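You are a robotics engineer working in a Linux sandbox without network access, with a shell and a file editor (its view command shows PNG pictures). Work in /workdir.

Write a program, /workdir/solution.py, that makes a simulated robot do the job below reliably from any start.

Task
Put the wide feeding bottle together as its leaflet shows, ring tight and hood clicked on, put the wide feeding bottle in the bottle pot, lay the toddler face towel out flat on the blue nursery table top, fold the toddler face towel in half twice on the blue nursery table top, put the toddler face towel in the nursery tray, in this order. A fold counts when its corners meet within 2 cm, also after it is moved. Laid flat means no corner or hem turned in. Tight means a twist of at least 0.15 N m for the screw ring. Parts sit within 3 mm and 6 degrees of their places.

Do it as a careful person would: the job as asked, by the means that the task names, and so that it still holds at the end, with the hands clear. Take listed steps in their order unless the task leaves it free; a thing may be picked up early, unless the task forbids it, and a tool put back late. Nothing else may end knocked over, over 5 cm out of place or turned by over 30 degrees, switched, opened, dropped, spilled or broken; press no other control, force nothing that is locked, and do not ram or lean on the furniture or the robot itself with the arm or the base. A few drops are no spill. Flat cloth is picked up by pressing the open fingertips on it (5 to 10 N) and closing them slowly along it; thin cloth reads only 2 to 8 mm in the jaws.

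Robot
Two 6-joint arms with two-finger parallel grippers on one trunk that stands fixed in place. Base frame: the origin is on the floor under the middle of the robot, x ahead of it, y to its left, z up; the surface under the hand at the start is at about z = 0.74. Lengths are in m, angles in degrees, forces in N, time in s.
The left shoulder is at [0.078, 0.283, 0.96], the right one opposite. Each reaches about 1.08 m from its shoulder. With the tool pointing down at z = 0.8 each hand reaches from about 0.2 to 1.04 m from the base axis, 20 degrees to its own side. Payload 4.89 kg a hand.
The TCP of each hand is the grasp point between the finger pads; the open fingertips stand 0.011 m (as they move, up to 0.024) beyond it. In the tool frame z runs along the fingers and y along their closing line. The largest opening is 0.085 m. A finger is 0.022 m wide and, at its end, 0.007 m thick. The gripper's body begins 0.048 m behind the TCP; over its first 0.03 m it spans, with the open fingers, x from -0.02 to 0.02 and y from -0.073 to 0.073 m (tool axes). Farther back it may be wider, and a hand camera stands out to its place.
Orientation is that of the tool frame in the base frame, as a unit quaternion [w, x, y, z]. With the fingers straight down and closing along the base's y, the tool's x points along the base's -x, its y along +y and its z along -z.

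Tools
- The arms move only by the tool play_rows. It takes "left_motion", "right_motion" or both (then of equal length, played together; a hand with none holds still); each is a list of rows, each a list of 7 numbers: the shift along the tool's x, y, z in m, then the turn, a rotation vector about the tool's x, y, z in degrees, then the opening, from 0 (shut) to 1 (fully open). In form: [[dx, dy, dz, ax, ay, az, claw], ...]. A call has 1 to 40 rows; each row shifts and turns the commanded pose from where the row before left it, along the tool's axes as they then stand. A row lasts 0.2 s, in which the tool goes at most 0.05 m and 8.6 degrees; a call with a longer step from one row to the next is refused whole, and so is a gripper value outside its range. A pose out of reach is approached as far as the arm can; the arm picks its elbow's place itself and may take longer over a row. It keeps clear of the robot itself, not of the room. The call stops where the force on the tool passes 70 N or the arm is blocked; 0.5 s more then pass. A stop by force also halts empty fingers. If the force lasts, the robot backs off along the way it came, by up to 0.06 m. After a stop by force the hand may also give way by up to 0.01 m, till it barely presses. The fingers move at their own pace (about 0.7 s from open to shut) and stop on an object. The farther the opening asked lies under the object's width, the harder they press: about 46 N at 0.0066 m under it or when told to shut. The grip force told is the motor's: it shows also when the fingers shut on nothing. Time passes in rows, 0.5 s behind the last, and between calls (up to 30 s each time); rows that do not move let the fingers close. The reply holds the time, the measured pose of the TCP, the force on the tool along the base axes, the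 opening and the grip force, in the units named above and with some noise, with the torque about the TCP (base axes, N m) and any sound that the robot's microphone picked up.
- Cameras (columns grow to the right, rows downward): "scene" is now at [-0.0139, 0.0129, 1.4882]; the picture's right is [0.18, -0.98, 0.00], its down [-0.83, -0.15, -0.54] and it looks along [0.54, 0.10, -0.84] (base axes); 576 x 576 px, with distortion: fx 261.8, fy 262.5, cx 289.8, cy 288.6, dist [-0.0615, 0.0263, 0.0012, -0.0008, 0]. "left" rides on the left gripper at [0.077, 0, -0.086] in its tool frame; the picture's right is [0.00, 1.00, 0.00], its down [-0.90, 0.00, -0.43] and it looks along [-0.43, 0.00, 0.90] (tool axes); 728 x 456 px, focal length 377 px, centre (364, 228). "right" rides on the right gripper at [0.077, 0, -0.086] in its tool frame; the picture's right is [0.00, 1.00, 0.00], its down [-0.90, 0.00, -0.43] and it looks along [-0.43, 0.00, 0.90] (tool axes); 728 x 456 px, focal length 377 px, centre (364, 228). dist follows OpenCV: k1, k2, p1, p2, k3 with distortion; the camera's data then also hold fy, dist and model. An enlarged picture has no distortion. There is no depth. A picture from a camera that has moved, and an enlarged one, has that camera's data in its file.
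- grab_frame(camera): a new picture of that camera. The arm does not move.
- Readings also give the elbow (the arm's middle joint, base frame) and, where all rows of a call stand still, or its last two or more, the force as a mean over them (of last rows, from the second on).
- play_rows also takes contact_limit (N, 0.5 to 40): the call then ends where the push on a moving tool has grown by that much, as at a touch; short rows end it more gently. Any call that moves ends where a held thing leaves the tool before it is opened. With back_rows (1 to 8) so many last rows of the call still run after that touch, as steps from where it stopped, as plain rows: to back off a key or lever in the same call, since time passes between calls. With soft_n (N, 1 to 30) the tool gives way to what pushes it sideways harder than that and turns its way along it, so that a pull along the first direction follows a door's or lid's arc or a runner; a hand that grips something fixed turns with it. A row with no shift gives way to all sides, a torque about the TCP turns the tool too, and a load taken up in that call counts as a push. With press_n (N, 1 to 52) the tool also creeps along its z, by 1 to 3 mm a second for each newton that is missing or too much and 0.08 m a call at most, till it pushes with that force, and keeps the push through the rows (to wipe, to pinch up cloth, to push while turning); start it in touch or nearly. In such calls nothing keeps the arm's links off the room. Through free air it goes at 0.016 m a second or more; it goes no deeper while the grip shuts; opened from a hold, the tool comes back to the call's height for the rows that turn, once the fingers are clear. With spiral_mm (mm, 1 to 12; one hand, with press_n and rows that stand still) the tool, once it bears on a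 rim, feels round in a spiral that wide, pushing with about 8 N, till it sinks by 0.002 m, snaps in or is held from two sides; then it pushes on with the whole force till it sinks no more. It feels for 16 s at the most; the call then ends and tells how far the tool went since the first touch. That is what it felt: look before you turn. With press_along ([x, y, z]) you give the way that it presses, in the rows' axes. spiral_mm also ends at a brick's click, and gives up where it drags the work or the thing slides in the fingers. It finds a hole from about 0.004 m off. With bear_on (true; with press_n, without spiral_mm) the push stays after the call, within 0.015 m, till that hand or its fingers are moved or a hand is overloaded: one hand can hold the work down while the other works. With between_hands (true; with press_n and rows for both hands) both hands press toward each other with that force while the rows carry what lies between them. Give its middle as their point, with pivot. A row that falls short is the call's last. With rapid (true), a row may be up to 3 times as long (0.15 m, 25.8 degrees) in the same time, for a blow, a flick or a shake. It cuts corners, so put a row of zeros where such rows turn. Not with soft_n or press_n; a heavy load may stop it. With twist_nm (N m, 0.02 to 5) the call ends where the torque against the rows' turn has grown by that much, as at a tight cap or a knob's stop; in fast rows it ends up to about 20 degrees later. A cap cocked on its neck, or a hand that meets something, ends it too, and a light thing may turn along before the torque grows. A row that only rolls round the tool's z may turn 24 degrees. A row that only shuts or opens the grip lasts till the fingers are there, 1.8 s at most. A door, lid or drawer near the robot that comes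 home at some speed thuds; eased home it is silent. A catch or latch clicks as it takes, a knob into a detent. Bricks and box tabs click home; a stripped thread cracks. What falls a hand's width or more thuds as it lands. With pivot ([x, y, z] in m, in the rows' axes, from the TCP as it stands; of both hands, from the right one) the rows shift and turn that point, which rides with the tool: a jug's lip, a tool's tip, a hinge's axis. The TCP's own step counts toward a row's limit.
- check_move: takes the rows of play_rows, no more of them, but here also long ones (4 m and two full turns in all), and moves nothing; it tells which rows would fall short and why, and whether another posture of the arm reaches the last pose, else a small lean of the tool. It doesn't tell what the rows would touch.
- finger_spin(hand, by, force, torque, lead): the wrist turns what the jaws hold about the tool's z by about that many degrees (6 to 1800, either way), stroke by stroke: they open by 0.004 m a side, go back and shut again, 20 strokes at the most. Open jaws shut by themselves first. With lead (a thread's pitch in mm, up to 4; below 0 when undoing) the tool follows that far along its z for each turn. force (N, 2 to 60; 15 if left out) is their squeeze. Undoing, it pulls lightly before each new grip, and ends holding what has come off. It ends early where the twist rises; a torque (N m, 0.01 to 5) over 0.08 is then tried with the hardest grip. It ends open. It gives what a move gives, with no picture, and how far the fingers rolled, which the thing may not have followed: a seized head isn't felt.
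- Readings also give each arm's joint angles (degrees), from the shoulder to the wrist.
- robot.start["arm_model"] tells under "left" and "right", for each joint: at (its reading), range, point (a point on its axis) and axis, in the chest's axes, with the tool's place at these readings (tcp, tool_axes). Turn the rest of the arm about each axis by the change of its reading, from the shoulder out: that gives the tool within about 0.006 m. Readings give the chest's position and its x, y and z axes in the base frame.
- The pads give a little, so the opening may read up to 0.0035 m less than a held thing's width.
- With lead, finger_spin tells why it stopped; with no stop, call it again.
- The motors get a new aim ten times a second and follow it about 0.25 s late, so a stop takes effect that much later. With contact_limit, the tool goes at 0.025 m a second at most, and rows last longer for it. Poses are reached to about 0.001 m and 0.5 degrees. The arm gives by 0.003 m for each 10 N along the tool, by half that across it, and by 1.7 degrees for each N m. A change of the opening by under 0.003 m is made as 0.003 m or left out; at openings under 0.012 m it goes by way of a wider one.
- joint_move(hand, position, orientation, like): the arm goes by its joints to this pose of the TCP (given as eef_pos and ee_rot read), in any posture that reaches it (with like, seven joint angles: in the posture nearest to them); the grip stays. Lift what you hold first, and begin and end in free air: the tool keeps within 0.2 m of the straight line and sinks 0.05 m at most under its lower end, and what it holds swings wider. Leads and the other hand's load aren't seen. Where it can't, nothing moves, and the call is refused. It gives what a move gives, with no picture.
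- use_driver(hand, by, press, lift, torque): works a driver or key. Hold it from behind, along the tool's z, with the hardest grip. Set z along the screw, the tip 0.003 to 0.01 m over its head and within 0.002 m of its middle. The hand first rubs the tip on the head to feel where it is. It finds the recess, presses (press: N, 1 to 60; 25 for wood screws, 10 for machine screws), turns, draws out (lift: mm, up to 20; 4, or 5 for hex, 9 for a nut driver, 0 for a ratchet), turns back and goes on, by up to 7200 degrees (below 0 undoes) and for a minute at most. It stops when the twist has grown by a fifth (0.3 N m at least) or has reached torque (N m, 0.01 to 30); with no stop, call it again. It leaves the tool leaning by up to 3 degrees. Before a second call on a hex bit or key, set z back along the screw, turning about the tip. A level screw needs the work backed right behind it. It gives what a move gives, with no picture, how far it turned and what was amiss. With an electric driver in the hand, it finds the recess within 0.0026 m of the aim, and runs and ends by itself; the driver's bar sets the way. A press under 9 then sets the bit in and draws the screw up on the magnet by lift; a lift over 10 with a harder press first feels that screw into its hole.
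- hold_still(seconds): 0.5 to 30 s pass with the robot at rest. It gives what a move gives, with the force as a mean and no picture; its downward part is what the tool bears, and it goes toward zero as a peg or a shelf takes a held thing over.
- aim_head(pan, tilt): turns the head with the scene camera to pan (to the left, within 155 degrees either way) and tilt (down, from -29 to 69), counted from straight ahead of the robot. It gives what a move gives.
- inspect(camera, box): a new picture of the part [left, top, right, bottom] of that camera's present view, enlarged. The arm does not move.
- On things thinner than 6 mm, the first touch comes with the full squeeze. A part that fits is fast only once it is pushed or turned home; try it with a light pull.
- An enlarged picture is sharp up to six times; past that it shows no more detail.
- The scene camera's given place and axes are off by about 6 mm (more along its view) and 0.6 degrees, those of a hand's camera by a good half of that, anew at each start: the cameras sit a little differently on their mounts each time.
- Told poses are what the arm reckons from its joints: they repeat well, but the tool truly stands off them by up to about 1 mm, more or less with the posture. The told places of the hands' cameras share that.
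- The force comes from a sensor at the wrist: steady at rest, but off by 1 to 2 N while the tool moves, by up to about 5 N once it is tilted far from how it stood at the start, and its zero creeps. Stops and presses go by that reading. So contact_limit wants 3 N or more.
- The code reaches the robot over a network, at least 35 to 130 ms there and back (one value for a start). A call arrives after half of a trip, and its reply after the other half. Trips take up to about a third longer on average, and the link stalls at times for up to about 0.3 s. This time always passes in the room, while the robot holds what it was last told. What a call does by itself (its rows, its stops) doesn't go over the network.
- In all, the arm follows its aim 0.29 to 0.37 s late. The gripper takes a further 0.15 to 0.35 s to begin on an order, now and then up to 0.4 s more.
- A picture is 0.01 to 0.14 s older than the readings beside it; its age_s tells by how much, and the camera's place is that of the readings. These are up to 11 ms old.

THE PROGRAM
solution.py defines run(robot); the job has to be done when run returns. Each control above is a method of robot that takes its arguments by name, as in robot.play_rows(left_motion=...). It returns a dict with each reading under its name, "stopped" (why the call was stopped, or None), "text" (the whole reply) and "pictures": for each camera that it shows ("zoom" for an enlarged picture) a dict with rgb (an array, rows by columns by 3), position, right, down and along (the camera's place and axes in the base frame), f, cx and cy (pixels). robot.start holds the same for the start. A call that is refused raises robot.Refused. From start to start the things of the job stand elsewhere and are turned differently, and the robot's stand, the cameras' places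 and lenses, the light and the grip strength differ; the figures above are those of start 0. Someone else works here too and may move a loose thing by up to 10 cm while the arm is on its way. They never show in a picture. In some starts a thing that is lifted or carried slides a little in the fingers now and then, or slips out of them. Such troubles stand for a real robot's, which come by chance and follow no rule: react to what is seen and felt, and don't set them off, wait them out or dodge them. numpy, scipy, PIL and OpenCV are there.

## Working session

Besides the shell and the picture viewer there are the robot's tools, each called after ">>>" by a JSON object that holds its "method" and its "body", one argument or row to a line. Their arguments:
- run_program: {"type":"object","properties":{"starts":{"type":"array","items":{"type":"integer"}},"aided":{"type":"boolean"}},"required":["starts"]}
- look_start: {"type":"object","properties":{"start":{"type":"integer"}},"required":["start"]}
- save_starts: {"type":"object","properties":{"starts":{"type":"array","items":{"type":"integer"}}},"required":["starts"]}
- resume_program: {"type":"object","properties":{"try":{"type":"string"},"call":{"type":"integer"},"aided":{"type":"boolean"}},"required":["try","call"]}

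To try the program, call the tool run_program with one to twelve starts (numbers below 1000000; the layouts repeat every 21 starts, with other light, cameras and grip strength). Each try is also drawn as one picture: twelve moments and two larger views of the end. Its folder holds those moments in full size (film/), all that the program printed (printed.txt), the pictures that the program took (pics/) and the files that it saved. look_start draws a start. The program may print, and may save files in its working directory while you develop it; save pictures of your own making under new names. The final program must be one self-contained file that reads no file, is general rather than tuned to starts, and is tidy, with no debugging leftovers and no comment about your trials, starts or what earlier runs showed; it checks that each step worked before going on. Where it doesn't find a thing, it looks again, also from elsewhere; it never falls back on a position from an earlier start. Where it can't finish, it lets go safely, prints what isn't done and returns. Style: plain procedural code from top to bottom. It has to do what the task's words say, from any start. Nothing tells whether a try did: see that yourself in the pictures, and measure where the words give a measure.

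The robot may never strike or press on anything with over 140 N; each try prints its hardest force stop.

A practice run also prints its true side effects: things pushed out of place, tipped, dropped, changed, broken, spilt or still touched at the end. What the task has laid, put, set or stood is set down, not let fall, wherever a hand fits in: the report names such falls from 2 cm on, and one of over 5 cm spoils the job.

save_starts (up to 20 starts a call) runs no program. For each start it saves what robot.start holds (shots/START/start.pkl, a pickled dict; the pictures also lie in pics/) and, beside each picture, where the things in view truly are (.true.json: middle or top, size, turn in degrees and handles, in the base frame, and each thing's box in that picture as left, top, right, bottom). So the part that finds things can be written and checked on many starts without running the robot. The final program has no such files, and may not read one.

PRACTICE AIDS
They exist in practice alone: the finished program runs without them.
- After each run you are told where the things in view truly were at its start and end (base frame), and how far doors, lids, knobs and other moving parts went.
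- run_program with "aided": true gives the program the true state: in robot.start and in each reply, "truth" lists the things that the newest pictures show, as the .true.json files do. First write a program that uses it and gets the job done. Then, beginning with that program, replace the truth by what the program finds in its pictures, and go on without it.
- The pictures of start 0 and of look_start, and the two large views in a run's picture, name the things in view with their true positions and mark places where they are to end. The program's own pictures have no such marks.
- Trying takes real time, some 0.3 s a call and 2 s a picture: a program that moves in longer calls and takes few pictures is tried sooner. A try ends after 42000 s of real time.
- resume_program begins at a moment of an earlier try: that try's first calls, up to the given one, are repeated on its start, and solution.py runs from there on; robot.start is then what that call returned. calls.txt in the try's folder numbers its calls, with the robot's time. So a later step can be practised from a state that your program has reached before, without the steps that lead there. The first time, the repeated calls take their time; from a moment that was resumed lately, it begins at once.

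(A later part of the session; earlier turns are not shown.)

```bash
cd /workdir; cat dev/s5a_cloth.py dev/s5b_towel.py
```

```text
# ---------------------------------------------------------------- the towel in pictures

def across(vector):
    return np.array([-vector[1], vector[0]])


def bearing(vector):
    return np.degrees(np.arctan2(vector[1], vector[0]))


def towel_outline(view):
    """Points 2 mm apart, anticlockwise round the largest patch of the towel's colour in a view, and its area."""
    cloth = cv2.morphologyEx(view['cloth'].astype(np.uint8), cv2.MORPH_OPEN, np.ones((3, 3), np.uint8))
    outlines = cv2.findContours(cloth, cv2.RETR_EXTERNAL, cv2.CHAIN_APPROX_NONE)[0]
    points = max(outlines, key=cv2.contourArea, default=np.zeros((1, 1, 2)))[:, 0, ::-1] * view['cell'] + view['corner']
    area = cv2.contourArea(points.astype(np.float32), oriented=True)
    if abs(area) < 0.001:
        return None, 0.0
    points = gaussian_filter1d(points[::1 if area > 0 else -1], 1.2, axis=0, mode='wrap')
    along = np.cumsum(np.linalg.norm(points - np.roll(points, 1, 0), axis=1))
    marks = np.arange(0, along[-1], 0.002)
    return np.stack([np.interp(marks, along, part, period=along[-1]) for part in points.T], 1), abs(area)


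def corners_of(view, outline):
    """The pointed places of an outline, each with its two edges and with the log odds against its being one of the
    towel's own corners, which are square, evenly shaded and stand well out from the rest."""
    ahead, behind = np.roll(outline, -10, 0) - outline, np.roll(outline, 10, 0) - outline
    angles = np.degrees(np.arctan2(*ahead.T) - np.arctan2(*behind.T)) % 360
    light = cv2.GaussianBlur(view['light'], (0, 0), 0.8)
    steps = np.array([(a, b) for a in range(4, 18, 2) for b in range(4, 22 - a, 2)]) * 0.001
    corners = []
    for at in np.flatnonzero((angles < 140) & (angles == minimum_filter1d(angles, 19, mode='wrap'))):
        tip = outline[at]
        sides = [outline[(at + way * np.arange(2, 16)) % len(outline)] for way in (1, -1)]
        edges = np.array([unit(side[-4:].mean(0) - side[:4].mean(0)) for side in sides])
        close = np.array([unit(side[4:7].mean(0) - side[:3].mean(0)) for side in sides])
        skew = abs(np.degrees(np.arccos(np.clip(close[0] @ close[1], -1, 1))) - 86)
        shading = min(sample(view, light, tip + steps @ close).std(), 0.15)
        doubt = 0.7 + skew / 19 + shading / 0.04 - np.linalg.norm(tip - outline.mean(0)) / 0.06
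        corners.append({'tip': tip, 'edges': edges, 'doubt': doubt, 'rim': np.concatenate([[tip], *sides]),
                        'angle': np.degrees(np.arccos(np.clip(edges[0] @ edges[1], -1, 1)))})
    return corners


def look_at_towel(robot, z=CLOTH):
    """The towel's outline, area and corners as the head camera sees them with the hands aside."""
    outline = towel_outline(survey(robot))[0]
    if outline is None:
        raise GiveUp('the towel is not to be seen')
    middle = (outline.min(0) + outline.max(0)) / 2
    half = np.ptp(outline, axis=0).max() / 2 + 0.06
    view = plan_view(enlarged(robot, middle, half), middle, half + 0.06, 0.001, z)
    outline, area = towel_outline(view)
    if outline is None:
        raise GiveUp('the towel is not to be seen')
    return outline, area, corners_of(view, outline)


def corner_below(robot, hand, expected, within=0.03):
    """The corner that a hand's camera sees at about the expected place, or None."""
    view = hand_view(robot, hand, expected, 0.14, CLOTH)
    outline = towel_outline(view)[0]
    corners = [] if outline is None else corners_of(view, outline)
    corners = [corner for corner in corners if np.linalg.norm(corner['tip'] - expected) < within]
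    return min(corners, key=lambda corner: np.linalg.norm(corner['tip'] - expected), default=None)


def outermost(corner, way):
    """The tip of the oblong, with a side along that way, that takes in all the layers at a corner."""
    axes = np.array([way, across(way)])
    axes *= -np.sign(axes @ corner['edges'].sum(0))[:, None]
    return (corner['rim'] @ axes.T).max(0) @ axes


def box_of(outline):
    """The four corners of the smallest oblong round an outline: near left, near right, far left, far right."""
    points = cv2.boxPoints(cv2.minAreaRect(outline.astype(np.float32))).astype(float)
    left, right = np.split(points[np.argsort(-points[:, 1])], 2)
    return np.stack([left[np.argsort(left[:, 0])], right[np.argsort(right[:, 0])]], 1).reshape(4, 2)


# ---------------------------------------------------------------- spreading the towel

def spot_grip(spot, yaw):
    """A pinch that closes on a spot from both sides."""
    return {'start': spot, 'end': spot, 'yaw': yaw, 'lean': 0.0, 'gap': PINCH_GAP}


def edge_grip(point, inward, yaw, lean=0.0, flap=FLAP, gap=PINCH_GAP):
    """A pinch of an edge at a point: one finger pins the cloth a flap's length in, and the other, which the lean
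    brings lower, sweeps up to it."""
    return {'start': point + inward * (flap - gap / 2), 'end': point + inward * (flap - 0.003), 'yaw': yaw, 'gap': gap,
            'lean': lean * np.sign(inward @ heading(yaw + 90))}


def corner_grip(corner, toward):
    """A pinch of a corner, on the hem that leads toward a point, or astride the tip if that is a narrow one."""
    if corner['angle'] < 62:
        middle = unit(corner['edges'].sum(0))
        return spot_grip(corner['tip'] + 0.032 * middle, bearing(middle))
    which = np.argmax(corner['edges'] @ (toward - corner['tip']))
    hem = corner['edges'][which]
    inset = INSET + max(0.0, FLAP * (corner['edges'][1 - which] @ hem))
    return edge_grip(corner['tip'] + inset * hem, across(hem) * (1 - 2 * which), bearing(hem))


def can_grip(hand, grip):
    """Tells if a hand can make a pinch, and sets its yaw to one that the wrist can take."""
    grip['yaw'] = (grip['yaw'] + 90 * SIDE[hand] + 180) % 360 - 180 - 90 * SIDE[hand]
    if grip['yaw'] * SIDE[hand] > 60 or abs(grip['yaw'] - bearing(grip['start'] - SHOULDER[hand])) > 168:
        grip.update(yaw=grip['yaw'] - 180 * np.sign(grip['yaw']), lean=-grip['lean'])
    return (0.3 < reach(hand, grip['start']) < 0.88 and inside_table(grip['start']) > 0.008
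            and room_at(grip['start'], TABLE + 0.028, grip['yaw'], grip['gap']) > 0.001)


def arms_apart(spots):
    """Tells if both hands can be at their spots at once, with the wrists and forearms clear of each other."""
    arms = []
    for hand in HANDS:
        way = unit(spots[hand] - SHOULDER[hand])
        wrist = spots[hand] - 0.1 * way
        joints = [spots[hand], wrist, wrist + 0.127 * SIDE[hand] * across(way), ARM_BASE[hand]]
        arms.append(np.concatenate([np.linspace(*link, 10) for link in zip(joints, joints[1:])]))
    return np.linalg.norm(arms[0][:, None] - arms[1], axis=-1).min() > HANDS_APART


def hover(robot, grips, z=0.82):
    """Brings the open hands over their pinches, from the sides where there are two."""
    park(robot, [hand for hand in HANDS if hand not in grips])
    side = 0.04 * (len(grips) - 1)
    play(robot, [{hand: to(z=max(AIM[hand][2], TRAVEL)) for hand in grips},
                 {hand: to(grip['start'] + (0, side * SIDE[hand]), 0.94, grip['yaw'], grip['gap'], step=0.09, turn=20)
                  for hand, grip in grips.items()}, {hand: to() for hand in grips}], rapid=True)
    play(robot, [{hand: to(grip['start'], TRAVEL) for hand, grip in grips.items()}, {hand: to(z=z) for hand in grips},
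                 {hand: to() for hand in grips}])


def has_cloth(hand):
    return 0.0015 < jaws(hand) < 0.035 and AIM[hand][6] < 0.001


def pinch(robot, grips, low):
    """Presses the open fingertips on the cloth, from a height just over it, closes them and lifts a little.
    Gives the hands that then hold cloth."""
    if play(robot, [{hand: to(grip['start'], yaw=grip['yaw'], lean=grip['lean']) for hand, grip in grips.items()},
                    {hand: to(z=low, step=0.012) for hand in grips}]):
        return []
    for _ in range(3):
        play(robot, [{hand: to() for hand in grips}] * 6, press_n=7)
        if all(READING[hand + '_contact_force'][2] > 4 for hand in grips):
            break
    closing = [{hand: to(grip['start'] + (grip['end'] - grip['start']) * part, gap=grip['gap'] * (1 - part),
                         lean=grip['lean']) for hand, grip in grips.items()} for part in (*np.linspace(0, 1, 9), 1)]
    play(robot, closing, press_n=7)
    play(robot, [{hand: to(z=tcp(hand)[2] + 0.012, step=0.008) for hand in grips}, {hand: to() for hand in grips}])
    return [hand for hand in grips if has_cloth(hand)]


def let_go(robot, hands, gap=0.05):
    play(robot, [{hand: to(gap=gap) for hand in hands}, {hand: to(z=AIM[hand][2] + 0.03, step=0.012) for hand in hands},
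                 {hand: to(z=max(AIM[hand][2] + 0.03, TRAVEL)) for hand in hands}])


def towel_place(depth, width, yaws=range(-20, 21, 5)):
    """The middle and yaw of the roomiest oblong of that size on the table, the room round it, and how long a run-up
    there is to its near side. At worst it reaches over the rim of the basket or the tray."""
    box = np.array([(-1, 1), (-1, -1), (1, -1), (1, 1)]) * (depth / 2, width / 2)
    sides = np.concatenate([np.linspace(box[at - 1], box[at], 6)[1:] for at in range(4)])
    middles = grid(SCENE['middle'], 0.168, 0.008).reshape(-1, 2)
    best = (-9.0,)
    for yaw in yaws:
        points, corners = middles[:, None] + turned(sides, yaw), middles[:, None] + turned(box, yaw)
        firm = [inside_table(corners).min(1) + 0.005,
                0.9 - np.maximum(reach('left', corners[:, 3]), reach('right', corners[:, 2]))]
        firm += [gap_to(name, points[:, 14:]).min(1) - 0.015 * (name == 'leaflet') for name in PLACE]
        run_up = np.minimum((corners[:, :2, 0].min(1) - 0.28) / max(heading(yaw)[0], 0.01), 0.1)
        if 'pot' in PLACE:
            offset = turned(PLACE['pot'][:2] - middles, -yaw)
            beyond = np.abs(offset) - box[3]
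            firm += [np.linalg.norm(np.maximum(beyond, 0), axis=1) + np.minimum(beyond.max(1), 0) - 0.04,
                     gap_to('pot', corners).min(1) - 0.035]
            run_up = np.where((offset[:, 0] < 0) & (beyond[:, 1] < 0.045), np.minimum(run_up, beyond[:, 0] - 0.045), run_up)
        rooms = np.minimum(firm + [gap_to(name, points).min(1) for name in PLACE], 0.06)
        score = rooms.min(0) + 0.3 * rooms.mean(0) + 3 * np.minimum(firm, 0).sum(0) + 0.25 * np.minimum(run_up, 0.07)
        at = np.argmax(score - 0.02 * np.linalg.norm(middles - SCENE['middle'], axis=1))
        if score[at] - 2e-4 * abs(yaw) > best[0]:
            best = (score[at] - 2e-4 * abs(yaw), middles[at], yaw, rooms.min(0)[at], run_up[at])
    return best[1:]


def held_line(hands, middle, yaw, width, z, **pace):
    """Ends for one hand at a place, or for two side by side about it, no higher than the arms reach there."""
    spots = {hand: middle + SIDE[hand] * (len(hands) - 1) * width / 2 * heading(yaw + 90) for hand in hands}
    z = min([z] + [0.95 + 2 * max(0.875 - reach(hand, spot), 0) for hand, spot in spots.items()])
    return {hand: to(spot, z, np.clip(yaw - 90 * SIDE[hand], -150, 150), **pace) for hand, spot in spots.items()}


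def hang_up(robot, hands):
    """Lifts the pinched towel over the free part of the table, and draws it taut if two hands hold it. Gives the
    hands that still hold it and, if two, how far they are apart."""
    middle = towel_place(*TOWEL)[0]
    between = AIM[hands[0]][:2] - AIM[hands[-1]][:2]
    halfway = (AIM[hands[0]][:2] - between / 2 + middle) / 2
    width = max(np.linalg.norm(between) - 0.015, HANDS_APART)
    play(robot, [{hand: to(z=0.96, step=0.035) for hand in hands},
                 held_line(hands, halfway, bearing(-across(between)) / 2 * (len(hands) - 1), width, 1.09, step=0.04),
                 held_line(hands, middle, 0, width, HANG, step=0.04), {hand: to() for hand in hands}])
    if len(hands) == 2 and all(map(has_cloth, hands)):
        play(robot, [held_line(HANDS, middle, 0, 0.43, HANG, step=0.004)], contact_limit=3)
    empty = [hand for hand in hands if not has_cloth(hand)]
    if empty:
        play(robot, [{hand: to(gap=0.05) for hand in empty}])
        park(robot, empty)
    hands = [hand for hand in hands if hand not in empty]
    return hands, np.linalg.norm(tcp('left') - tcp('right')) * (len(hands) == 2)


def lift_and_lay(robot, hands, by_corners=True):
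    """Lets the pinched towel hang and draws it out over the table, its lowest point trailing. Gives what that tells
    of the towel: the way it was drawn, whether it hung by a whole hem, and the log odds of a corner at each hand."""
    hands, taut = hang_up(robot, hands)
    if not hands:
        return {}
    odds = [np.clip((0.007 - jaws(hand)) / 0.001, -3, 2.5) if by_corners else -3 for hand in hands]
    hems = [side for side in TOWEL if abs(taut + 0.03 - side) < 0.022 and min(odds) > -2.5]
    depth = sum(TOWEL) - hems[0] if hems else 0.23 if taut > 0.37 else 0.32 if taut else 0.4 if by_corners else 0.35
    if taut:
        middle, yaw, room, run_up = towel_place(depth, hems[0] if hems else 0.85 * taut)
    else:
        middle, yaw, room, run_up = towel_place(depth, 0.15, -SIDE[hands[0]] * np.arange(30, 91, 10))
    width = max(taut - 0.012 + (2 * np.clip(room - 0.05, -0.05, 0) if taut > 0.33 else 0), HANDS_APART)
    forward = heading(yaw)
    way = [(depth / 2, HANG), (-run_up, HANG), *[(-run_up, min(TABLE + depth + (0 if hems else 0.045), HANG))] * 3,
           (0.055, TABLE + depth - 0.055), (depth - LANDS - 0.025, TABLE + 0.045), (depth - LANDS, TABLE + 0.032)]
    play(robot, [held_line(hands, middle + (part - depth / 2) * forward, yaw, width, z, step=0.03) for part, z in way])
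    held = [(AIM[hand][:2] + 0.015 * forward, own) for hand, own in zip(hands, odds)]
    let_go(robot, hands)
    return {'forward': forward, 'hem': bool(hems), 'held': held}


def pull_from_heap(robot, outline):
    """Pinches the towel in its middle, as it lies heaped, and lays it on the table."""
    spots = grid(outline.mean(0), 0.1, 0.01).reshape(-1, 2)
    depths = np.array([cv2.pointPolygonTest(outline.astype(np.float32), tuple(spot), True) for spot in spots])
    for name in PLACE:
        depths = np.minimum(depths, np.abs(gap_to(name, spots)) - (0.06 if name in ('pot', 'leaflet') else 0.02))
    spot = spots[depths.argmax()]
    hand = min(HANDS, key=lambda one: reach(one, spot))
    grips = {hand: spot_grip(spot, max((0, -90 * SIDE[hand], 90 * SIDE[hand]),
                                       key=lambda yaw: min(room_at(spot, 0.78, yaw, PINCH_GAP, ['basket']), 0.01)))}
    hover(robot, grips, 0.86)
    go(robot, hand, to(z=0.78, step=0.005), contact_limit=5)
    view = hand_view(robot, hand, spot, 0.1, TABLE + 0.02)
    under = grid(spot - 0.025 * heading(grips[hand]['yaw']), 0.02, 0.004)
    if sample(view, view['cloth'], under).mean() > 0.5 and pinch(robot, grips, AIM[hand][2]):
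        return lift_and_lay(robot, [hand], False)
    let_go(robot, [hand], PINCH_GAP)
    return {}


def best_corners(outline, area, corners, last, failed, tried):
    """Two corners, by hand, that the hands can pinch at once and that promise to open the towel; failing that, one.
    What trailed in the last laying is likely one of the towel's own corners; where a pinch has failed counts less,
    and so does a choice that has been tried before."""
    held = last.get('held', [])
    hints = held + [(place, -2.0) for place in failed]
    if last and area < 0.8 * np.prod(TOWEL):
        hints.append((outline[np.argmin(outline @ last['forward'])], 2.5))
    for corner in corners:
        odds = sum(own for place, own in hints if np.linalg.norm(corner['tip'] - place) < 0.045) - corner['doubt']
        corner['trust'] = 1 / (1 + np.exp(-odds))
        corner['held'] = any(np.linalg.norm(corner['tip'] - place) < 0.05 for place, _ in held)
    rooms = [towel_place(*size)[2] for size in (TOWEL[::-1], TOWEL)]
    choices = []
    for left, right in permutations(corners, 2):
        grips = {'left': corner_grip(left, right['tip']), 'right': corner_grip(right, left['tip'])}
        if all(can_grip(hand, grips[hand]) for hand in HANDS) and arms_apart({hand: grips[hand]['end'] for hand in HANDS}):
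            between = left['tip'] - right['tip']
            worth = left['trust'] * right['trust'] * (1 + 0.4 * unit(between)[1])
            worth *= 0.3 if np.linalg.norm(between) > TOWEL[1] + 0.03 else 1
            worth *= (0.15 if last['hem'] else 0.03) if left['held'] and right['held'] else 1
            if area > 0.8 * np.prod(TOWEL):
                worth *= np.clip(1 + 25 * (rooms[int(np.linalg.norm(between) > np.mean(TOWEL))] - 0.02), 0.1, 1)
            choices.append((worth, {'left': left, 'right': right}))
    for corner, hand in product(corners, HANDS):
        if can_grip(hand, corner_grip(corner, SCENE['middle'])):
            worth = 0.03 * corner['trust'] * (0.3 if corner['held'] else 1) * (1.5 - reach(hand, corner['tip']))
            choices.append((worth, {hand: corner}))
    for at, (worth, chosen) in enumerate(choices):
        for before in tried:
            if before.keys() == chosen.keys() and all(
                    np.linalg.norm(before[hand]['tip'] - chosen[hand]['tip']) < 0.045 for hand in chosen):
                choices[at] = (0.4 * choices[at][0], chosen)
    return max(choices, key=lambda choice: choice[0], default=(0, {}))[1]


def grip_corners(robot, corners):
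    """Pinches a corner with each hand that has one, after a look from close by. Gives the hands that failed."""
    toward = {hand: corners[other]['tip'] if other in corners else SCENE['middle'] for hand, other in (HANDS, HANDS[::-1])}
    grips = {hand: corner_grip(corner, toward[hand]) for hand, corner in corners.items()}
    for hand, grip in grips.items():
        can_grip(hand, grip)
    hover(robot, grips)
    seen = {hand: corner_below(robot, hand, corner['tip']) for hand, corner in corners.items()}
    if None in seen.values():
        return [hand for hand in corners if seen[hand] is None]
    for hand, key in product(corners, ('start', 'end')):
        grips[hand][key] = grips[hand][key] + seen[hand]['tip'] - corners[hand]['tip']
    holding = pinch(robot, grips, TABLE + 0.04)
    return [hand for hand in corners if hand not in holding]


def full_size(tips, slack):
    """Tells if four corners, in the order of box_of, span the whole towel."""
    sides = np.linalg.norm(tips[[0, 2, 0, 1]] - tips[[1, 3, 2, 3]], axis=1)
    return (sides > np.repeat(TOWEL if sides[:2].sum() < sides[2:].sum() else TOWEL[::-1], 2) - slack).all()


def flat_corners(outline, corners):
    """The corners, in the order of box_of, if the towel lies as a whole oblong of its full size; else None."""
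    box = box_of(outline)
    own = [min(corners, key=lambda corner: np.linalg.norm(corner['tip'] - place), default=None) for place in box]
    if None in own or any(np.linalg.norm(corner['tip'] - place) > 0.025 or abs(corner['angle'] - 90) > 20
                          for corner, place in zip(own, box)):
        return None
    tips = np.array([corner['tip'] for corner in own])
    return tips if full_size(tips, 0.016) else None


def spread_towel(robot, anew):
    """Lays the towel out by its most promising corners, again and again, till it lies flat. Gives its corners."""
    last, failed, tried = {}, [], []
    for _ in range(24):
        outline, area, corners = look_at_towel(robot)
        tips = flat_corners(outline, corners)
        if tips is not None and (last or not anew):
            return tips
        if any(gap_to(name, outline.mean(0)) < 0.02 for name in ('basket', 'tray') if name in PLACE):
            last, failed = pull_from_heap(robot, look_at_towel(robot, TABLE + 0.035)[0]), []
            continue
        chosen = best_corners(outline, area, corners, last, failed, tried)
        tried.append(chosen)
        if not chosen or len(failed) > 4:
            last, failed = pull_from_heap(robot, outline), []
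            continue
        missed = grip_corners(robot, chosen)
        if missed:
            let_go(robot, chosen, PINCH_GAP)
            failed += [chosen[hand]['tip'] for hand in missed]
        else:
            last, failed = lift_and_lay(robot, [hand for hand in HANDS if hand in chosen]), []
    raise GiveUp('the towel does not lie flat')
```

```bash
cd /workdir; cat dev/s5c_fold.py; cat dev/mock.py dev/kin.py
```

```text
# ---------------------------------------------------------------- folding the towel

def hem_grips(tips, inward):
    """Pinches, by hand, at both ends of the hem between a left and a right corner, and whether both can be made."""
    hem = unit(tips[1] - tips[0])
    grips = {hand: edge_grip(tip + INSET * SIDE[hand] * hem, inward, bearing(SIDE[hand] * hem))
             for hand, tip in zip(HANDS, tips)}
    return grips, all([can_grip(hand, grip) for hand, grip in grips.items()])


def swing_over(robot, stays, insets, way, length, layers):
    """Folds the pinched hem over, in an arc low enough to leave the rest where it lies. Halfway each hand looks at the
    corner that it heads for, which also tells how much of the towel's length the pinch has gathered."""
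    starts = {hand: tcp(hand)[:2] for hand in stays}
    rest, beyond = LANDING[layers]

    def follow(arc):
        legs = [{} for _ in arc]
        for hand, start in starts.items():
            flap = length - (stays[hand] - start) @ way
            change = stays[hand] + insets[hand] - (flap + beyond) * way - start
            for leg, (part, rise) in zip(legs, arc):
                leg[hand] = to(start + part * change, TABLE + rest + rise * (length - 0.07), step=0.018)
        return not play(robot, legs) and all(map(has_cloth, stays))

    kept = follow([(0.15, 0.15), (0.4, 0.27), (0.6, 0.27), (0.6, 0.27)])
    seen = {hand: corner_below(robot, hand, tip, 0.04) for hand, tip in stays.items()}
    stays = {hand: outermost(seen[hand], way) if seen[hand] else tip for hand, tip in stays.items()}
    sound = all(seen[hand] and 0.025 < length - (stays[hand] - starts[hand]) @ way < 0.075 for hand in stays)
    kept = follow([(0.85, 0.14), (1, 0), (1, 0)]) and kept
    let_go(robot, stays, PINCH_GAP)
    return kept and sound


def folded_box(robot, depth, width, layers):
    """The corners, in the order of box_of, if the towel lies as a tidy oblong of about that size; else None."""
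    outline, area, _ = look_at_towel(robot, CLOTH + 0.0025 * layers)
    box = box_of(outline)
    sides = np.linalg.norm(box[[2, 1]] - box[0], axis=1)
    return box if np.abs(sides - 0.008 - (depth, width)).max() < 0.025 and area > 0.85 * sides.prod() else None


def fold_lengthwise(robot, tips, depth):
    """Folds the flat towel with both hands, its far hem onto the near one or else the other way. The upper layer is
    put down a little to the right, since the second fold will push its left end out. Gives the row of box_of in which
    the towel's own corners then lie, or None."""
    pairs = tips.reshape(2, 2, 2)
    hem = unit((pairs[:, 1] - pairs[:, 0]).sum(0))
    for row in (0, 1):
        stays, moves = pairs[row], pairs[1 - row]
        way = unit((stays - moves).sum(0))
        grips, possible = hem_grips(moves, way)
        if possible and hem_grips(stays - 0.025 * way, -way)[1]:
            break
    else:
        return None
    hover(robot, grips)
    seen = [corner_below(robot, hand, tip) for hand, tip in zip(HANDS, moves)]
    if None in seen:
        return None
    grips = hem_grips(np.array([outermost(corner, way) for corner in seen]), way)[0]
    if len(pinch(robot, grips, TABLE + 0.033)) < 2:
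        return let_go(robot, HANDS, PINCH_GAP)
    insets = {hand: (INSET * SIDE[hand] + SKEW) * hem for hand in HANDS}
    return row if swing_over(robot, dict(zip(HANDS, stays)), insets, way, depth, 1) else None


def fold_across(robot, depth, width, row):
    """Folds the left end of the strip onto its right end, with one hand that takes both layers."""
    for attempt in range(4):
        box = folded_box(robot, depth / 2, width, 2)
        if box is None:
            return False
        tips, creases = box.reshape(2, 2, 2)[[row, 1 - row]]
        way, inset = unit(tips[1] - tips[0]), 0.45 * (creases - tips).mean(0)
        hand = 'left' if reach('left', tips[1] + inset) < max(0.85, reach('right', tips[0] + inset)) else 'right'
        grip = edge_grip(tips[0] + inset, way, bearing(inset), 6 + attempt, 0.05, 0.07)
        can_grip(hand, grip)
        hover(robot, {hand: grip}, 0.83)
        seen = corner_below(robot, hand, tips[0])
        if seen is None:
            continue
        for key in ('start', 'end'):
            grip[key] = grip[key] + outermost(seen, way) - tips[0]
        if pinch(robot, {hand: grip}, TABLE + 0.038) and jaws(hand) > 0.007:
            return swing_over(robot, {hand: tips[1]}, {hand: inset}, way, width, 2)
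        let_go(robot, [hand], grip['gap'])
    return False


def lay_folded(robot, length, middle, yaw, floor, lean=28):
    """Lifts the folded towel by its last fold and lays it down, loose ends first. The hand leans back as far as makes
    up for how the layers shift on each other in the bend."""
    back, hang = heading(yaw + 90), length - 0.03
    lean *= np.sign(AIM['right'][5])
    end = middle + back * (length / 2 - 0.03)
    start, high = end - back * (hang + 0.02), TABLE + hang + 0.08
    if 'pot' in PLACE and gap_to('pot', np.linspace(AIM['right'][:2], start, 20)).min() < 0.09:
        high += height_of('pot') - 0.06
    go(robot, 'right', to(AIM['right'][:2] - heading(AIM['right'][3] + 90) * hang / 2, TABLE + hang, step=0.015),
       to(z=high, step=0.03), to(start, high, yaw, lean=lean, step=0.03), to(), to(), to(z=floor + hang + 0.006, step=0.015),
       to(start + 0.03 * back, floor + hang - 0.019, lean=lean, step=0.015), to(end, floor + 0.046, lean=lean, step=0.015), to())
    kept = has_cloth('right')
    out = AIM['right'][:3] - 0.06 * tool_axes(AIM['right'])[:, 2]
    go(robot, 'right', to(gap=0.04), to(out, out[2], lean=lean, step=0.012), to(out, TRAVEL))
    return kept


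def grip_folded(robot, depth, width):
    """Pinches all the layers at the last fold. Gives the folded towel's length, or None."""
    for _ in range(3):
        box = folded_box(robot, depth / 2, width / 2, 4)
        if box is None:
            return None
        left, right = box[::2].mean(0), box[1::2].mean(0)
        grip = edge_grip(left, unit(right - left), bearing(across(right - left)), 10, 0.06, FULLY_OPEN)
        hover(robot, {'right': grip}, 0.83)
        if pinch(robot, {'right': grip}, TABLE + 0.045) and jaws('right') > 0.0085:
            return np.linalg.norm(right - left)
        let_go(robot, ['right'], FULLY_OPEN)
    return None


def put_in_tray(robot, depth, width):
    length = grip_folded(robot, depth, width)
    if length is None or not lay_folded(robot, length, PLACE['tray'][:2], (PLACE['tray'][2] + 45) % 90 - 45, TABLE + 0.004):
        return False
    box = folded_box(robot, depth / 2, width / 2, 6)
    return box is not None and gap_to('tray', box).max() < 0.012


def do_towel(robot):
    for attempt in range(5):
        tips = spread_towel(robot, attempt > 0)
        depth, width = TOWEL[::1 if np.linalg.norm(tips[0] - tips[2]) < np.linalg.norm(tips[0] - tips[1]) else -1]
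        row = fold_lengthwise(robot, tips, depth)
        if row is not None and fold_across(robot, depth, width, row) and put_in_tray(robot, depth, width):
            return
    raise GiveUp('the towel is not folded in the tray')
"""crude stand-in for the robot (kinematics, flat-colour pictures, toy grips), to catch crashes and bad rows before a real try"""
import sys,pickle,json,copy,os,importlib.util,numpy as np,cv2
from scipy.spatial.transform import Rotation as Rot
sys.path.insert(0,'/workdir/dev'); import kin,data
class Refused(Exception): pass
N=dict(bottle='wide feeding bottle',sleeve='grip sleeve',vent='air vent',teat='amber teat',ring='screw ring',hood='teat hood',pot='bottle pot')
READS=dict(bottle=.036,sleeve=.027,vent=.0352,teat=.017,ring=.049,hood=.049); SEAT=dict(sleeve=.011,vent=.0925,teat=.11,ring=.1,hood=.107)
def col(m,h): a,b=m.HUES[h]; k=1.3 if h in('white','beige','yellow') else 1; return (105*np.exp(a)*k*0.8,128*k*0.8,140*np.exp(b)*k*0.8)
class Mock:
    Refused=Refused
    def __init__(s,sid,m):
        s.m=m; s.prof=copy.deepcopy(m.ROUND); s.start=pickle.load(open(f'/workdir/shots/{sid}/start.pkl','rb')); s.t=0; s.n=0; s.sid=sid
        s.T=data.all_truth(sid); s.th={k:np.r_[s.T[v]['centre'][:2],0.] for k,v in N.items()}; s.on=[]; s.held={}; s.tw=0
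        s.front=s.T['blue nursery table top']['top']
        s.leaf=s.T.get('bottle leaflet') or dict(centre=[s.front[0]+0.2,s.front[1]],yaw=-90)
        s.P={h:np.array(s.start[h+'_eef_pos']) for h in('left','right')}
        s.R={h:Rot.from_quat(np.roll(s.start[h+'_ee_rot'],-1)).as_matrix() for h in s.P}; s.o={h:0.085 for h in s.P}
        s.q={h:np.array(s.start[h+'_joint angles']) for h in s.P}
        c=np.array(s.T['toddler face towel']['centre'][:2]); s.towel=c+np.array([[-.07,-.07],[.07,-.07],[.07,.07],[-.07,.07]])
    def rep(s,**k):
        d={a:b for a,b in s.start.items() if a!='pictures'}; d['pictures']={}; d['time']=s.t; d['text']='time: 0'; s.n+=1
        for h in s.P:
            d[h+'_eef_pos']=s.P[h].tolist(); d[h+'_ee_rot']=np.roll(Rot.from_matrix(s.R[h]).as_quat(),1).tolist(); d[h+'_opening']=s.o[h]; d[h+'_joint angles']=s.q[h].tolist()
        d.update(k); return d
    def grip(s,h,w):
        if h in s.held:
            k,_=s.held[h]
            if w<=s.o[h]+0.002: return
            del s.held[h]
            if k in SEAT and k not in s.on:
                if np.linalg.norm(s.th[k][:2]-s.th['bottle'][:2])<0.005: s.on.append(k)
                else: s.th[k][2]=0
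        s.o[h]=w
        for k in ['hood','ring','bottle','sleeve','vent','teat']:
            if k in s.on and k in('sleeve','vent','teat'): continue
            p=s.th[k]
            if np.linalg.norm(p[:2]-s.P[h][:2])<0.012 and w<READS[k] and 0<s.P[h][2]-.74-p[2]<s.prof[k][-1][0]+0.02 and s.R[h][2,2]<-0.9:
                s.held[h]=(k,s.P[h][2]-.74-p[2]); s.o[h]=READS[k]; return
        if s.R[h][2,2]>-0.5 and w<0.05: s.o[h]=0.05
        elif w<0.004 and s.P[h][2]<0.83 or w<0.004 and s.cloth.get(h): s.o[h]=0.005 if s.stage<3 else 0.009; s.cloth[h]=True
        else:
            if s.cloth.get(h) and w>0.03 and s.P[h][2]<0.8 and s.t>s.last+3:
                s.last=s.t; s.stage+=1; c=s.P[h][:2]; L,R=s.P['left'][:2],s.P['right'][:2]; T=s.towel
                if s.stage==1: s.towel=s.m.towel_place(.265,.332)[0]+np.array([[.1,0],[0,.13],[-.1,0.03],[-.02,-.12]])
                if s.stage==2: m,y=s.m.towel_place(.265,.332)[:2]; f=s.m.heading(y); u=s.m.heading(y+90); m=m+.1325*f; s.towel=np.array([m+u*.166,m-u*.166,m-u*.166-f*.265,m+u*.166-f*.265])
                if s.stage==3: s.towel=np.array([T[0],T[1],(T[1]+T[2])/2,(T[0]+T[3])/2]) if abs(c[0]-T[0,0])<abs(c[0]-T[3,0]) else np.array([(T[0]+T[3])/2,(T[1]+T[2])/2,T[2],T[3]])
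                if s.stage==4: s.towel=np.array([(T[0]+T[1])/2,T[1],T[2],(T[2]+T[3])/2])
                if s.stage==5: s.towel=T-T.mean(0)+s.T['nursery tray']['centre'][:2]
            s.cloth[h]=False
    stage=0; last=0
    cloth={}
    def play_rows(s,left_motion=None,right_motion=None,rapid=False,**k):
        if left_motion and right_motion: assert len(left_motion)==len(right_motion)
        stop=None; text=''; json.dumps([left_motion,right_motion,k]); assert not(rapid and k.get('press_n'))
        for h,m in(('left',left_motion),('right',right_motion)):
            if not m: continue
            assert 1<=len(m)<=40; worst=0; bad=0
            for r in m:
                r=np.array(r); f=3 if rapid else 1
                assert np.linalg.norm(r[:3])<=0.05*f and 0<=r[6]<=1,r
                assert np.linalg.norm(r[3:6])<=(24 if np.abs(r[[0,1,3,4]]).max()<1e-6 and abs(r[2])<3e-4 and not rapid else 8.6*f),r
                s.P[h]=s.P[h]+s.R[h]@r[:3]; s.R[h]=s.R[h]@Rot.from_rotvec(r[3:6],degrees=True).as_matrix(); s.grip(h,r[6]*0.085)
                s.q[h],e=kin.ik(h,s.q[h],s.P[h],s.R[h]); bad=bad if worst>0.002 else (s.P[h].round(3),s.q[h].round()); worst=max(worst,e)
                if 'contact_limit' in k: s.t+=max(0,np.linalg.norm(r[:3])/0.025-0.2)
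                if h in s.held:
                    n,hold=s.held[h]; base=SEAT[n] if n in s.on or n in SEAT and np.linalg.norm(s.P[h][:2]-s.th['bottle'][:2])<0.005 else 0
                    if 'contact_limit' in k and s.P[h][2]<.74+hold+base: s.P[h][2]=.74+hold+base; stop="touch; the commanded pose now lies on the row's line"
                    s.th[n]=np.r_[s.P[h][:2],s.P[h][2]-.74-hold]
                    if k.get('press_n') and n in('ring','hood') and n not in s.on and base: s.on.append(n); text='heard: snap'*(n=='hood')
                    if n in s.on: s.th['bottle']=s.th[n]-[0,0,SEAT[n]]
                for n in s.on: s.th[n]=s.th['bottle']+[0,0,SEAT[n]]
                d=s.th['bottle'][:2]-s.th['pot'][:2]
                if s.th['bottle'][2]<0.03 and 0.005<np.linalg.norm(d)<0.03: s.th['pot'][:2]+=d*(1-0.005/np.linalg.norm(d))
                if stop: break
            if k.get('press_n'):
                if h not in s.held: s.P[h][2]=0.766; s.grip(h,m[-1][6]*0.085)
                s.P[h][2]-=0.00044*k['press_n']*0
                s.sink={**getattr(s,'sink',{}),h:0.00044*k['press_n']}
            if worst>0.002:
                s.q[h]=kin.walk(h,s.P[h],s.R[h])[0]; sys.stderr.write(f'{s.sid}: call {s.n} {h} out of reach {worst:.3f} {bad}\n')
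        if k.get('contact_limit')==3 and left_motion and right_motion:
            m=(s.P['left']+s.P['right'])/2; u=s.P['left']-m; u*=0.15/np.linalg.norm(u); s.P['left']=m+u; s.P['right']=m-u; stop='touch; measured'
        if 'twist_nm' in k:
            s.tw+=1; stop='torque; the commanded pose is now the measured one' if s.tw in(1,3) else None
        s.t+=0.2*len(left_motion or right_motion)+0.7
        r=s.rep(stopped=stop,text=text)
        for h in s.P: r[h+'_contact_force']=[0,0,k.get('press_n',0)]
        for h,d in getattr(s,'sink',{}).items(): s.P[h][2]-=d
        s.sink={}
        return r
    def draw(s,p,size):
        m=s.m; im=np.zeros((*size,3),np.uint8); im[:]=col(m,'beige'); a=np.linspace(0,6.283,40)
        def fill(pts,h,hull=True):
            u=np.vstack([m.pixels(p,xy,.74+z) for xy,z in pts]); u=np.round(np.clip(u,-2e4,2e4)*8).astype(np.int32); cv2.fillPoly(im,[cv2.convexHull(u) if hull else u],col(m,h),8,3)
        box=np.array([[-1,-1],[1,-1],[1,1],[-1,1]]); fine=np.vstack([np.linspace(box[i],box[(i+1)%4],20) for i in range(4)])
        if 'dist' in p or p['f']>400: fill([(s.front[:2]+fine*[.365,.67],0)],'table',False)
        else: im[:]=col(m,'table')
        y=s.leaf['yaw']+90; foot=s.leaf['centre'][:2]-0.0965*m.heading(y)
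        for z0,z1 in((0,.06),(.06,.12)): fill([(foot+m.turned([[z/2,-.21],[z/2,.21]],y),z) for z in(z0,z1)],'white')
        for n,h,k in(('nursery tray','white','tray'),('small towel basket','green','basket')):
            t=s.T[n]; fill([(t['centre'][:2]+m.turned(box*t['size'][:2]/2,t['yaw']),z) for z in(0,t['size'][2])],h)
        fill([(np.vstack([np.linspace(s.towel[i],s.towel[(i+1)%4],8) for i in range(4)]),0.003)],'yellow',False)
        for n in sorted(s.th,key=lambda n:(s.th[n][2]>0,s.th[n][2]-1e-3*np.linalg.norm(s.th[n][:2]-p['position'][:2]))):
            C=[(s.th[n][:2]+r*np.c_[np.cos(a),np.sin(a)],h+s.th[n][2]) for h,r in s.prof[n]]
            for A,B in zip(C,C[1:]): fill([A,B],dict(bottle='beige',sleeve='green',vent='blue',teat='yellow',ring='pink',hood='white',pot='purple')[n])
        return dict(p,rgb=im)
    def cam(s,c):
        p=dict(s.start['pictures'][c])
        if c!='scene': R=s.R[c]; p.update(position=s.P[c]+R@[.077,0,-.086],right=R[:,1],down=R@[-.9028,0,-.43],along=R@[-.43,0,.9028])
        return p
    def grab_frame(s,camera): s.t+=.1; p=s.cam(camera); return dict(pictures={camera:s.draw(p,p['rgb'].shape[:2])})
    def inspect(s,camera,box):
        json.dumps(box); p=s.cam(camera); p.pop('dist',0); p.pop('fy',0); k=576/(box[2]-box[0]); assert 0<=box[0]<box[2]<=728 and 0<=box[1]<box[3]<=576,box
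        p.update(f=p['f']*k,cx=(p['cx']-box[0])*k,cy=(p['cy']-box[1])*k); return dict(pictures={'zoom':s.draw(p,(576,576))})
    def hold_still(s,seconds): s.t+=seconds+0.5; return s.rep()
if __name__=='__main__':
    for sid in sys.argv[1:]:
        os.system(f'rm -rf /tmp/mock/{sid}'); os.makedirs(f'/tmp/mock/{sid}'); os.chdir(f'/tmp/mock/{sid}')
        sp=importlib.util.spec_from_file_location('sol','/workdir/solution.py'); m=importlib.util.module_from_spec(sp); sp.loader.exec_module(m)
        m.camera_shift=lambda *a:np.zeros(3); r=Mock(int(sid),m); m.run(r); print(sid,'done',r.n,'calls',round(r.t),'s',r.on,flush=True)
import numpy as np,pickle
from scipy.spatial.transform import Rotation as Rot
M=pickle.load(open('/workdir/shots/0/start.pkl','rb'))['arm_model']
def fk(h,q):
    m=M[h]; R=np.eye(3); t=np.array([0,0,0.96]); pts=[];ax=[]
    for i in range(7):
        p=np.array(m['point'][i]);a=np.array(m['axis'][i])
        pts.append(R@p+t);ax.append(R@a)
        if i==2: continue
        r=Rot.from_rotvec(a/np.linalg.norm(a)*np.radians(q[i]-m['at'][i])).as_matrix()
        t=t+R@(p-r@p);R=R@r
    return R@np.array(m['tcp'])+t,R@np.array(m['tool_axes']).T,np.array(pts),np.array(ax)
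def ik(h,q,p,R):
    q=np.array(q,float)
    for it in range(60):
        a,A,pts,ax=fk(h,q)
        e=np.r_[p-a,0.3*Rot.from_matrix(R@A.T).as_rotvec()]
        if np.linalg.norm(e)<1e-4: break
        J=np.vstack([np.cross(ax,a-pts).T,0.3*ax.T])
        d=J.T@np.linalg.solve(J@J.T+1e-4*np.eye(6),e)
        q+=np.degrees(d*min(1,0.2/np.abs(d).max()))
        q=np.clip(q,*np.array(M[h]['range']).T)
    return q,np.linalg.norm(e)
def down(yaw=0., tilt=0., roll=0.):
    return Rot.from_euler('z',yaw,degrees=True).as_matrix()@np.diag([-1.,1,-1])@Rot.from_euler('y',tilt,degrees=True).as_matrix()@Rot.from_euler('x',roll,degrees=True).as_matrix()
def walk(h,p,R,q=None,n=20):
    q=M[h]['at'] if q is None else q
    a,A,_,_=fk(h,q); rv=Rot.from_matrix(A.T@R).as_rotvec()
    for s in np.linspace(0,1,n+1)[1:]:
        q,e=ik(h,q,a+(np.array(p)-a)*s,A@Rot.from_rotvec(rv*s).as_matrix())
    return q,e
if __name__=='__main__':
    np.set_printoptions(precision=3,suppress=True,linewidth=200)
    for P in ([0.5,0,1.0],[0.55,-0.05,1.0],[0.45,0.0,1.0]):
      for yaw in (-45,-60,-75,-90):
        for tilt in (-90,-75):
            q,e=walk('left',P,down(yaw,tilt)); a,A,pts,ax=fk('left',q)
            print(P,yaw,tilt,'err %.4f'%e,np.round(q),'elbow',pts[3],'w1',pts[4],'w2',pts[5])
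    for h,s in(('right',1),):
      for z in (0.76,0.95,1.1,1.2):
        out=[]
        for y in (-0.1,0,0.1,0.2,0.3,0.4):
            xs=[x for x in np.arange(0.3,1.0,0.02) if walk(h,[x,y*s,z],down(),n=3)[1]<1e-3]
            out.append((y,round(float(max(xs)),2) if xs else None))
        print(h,z,out)
```

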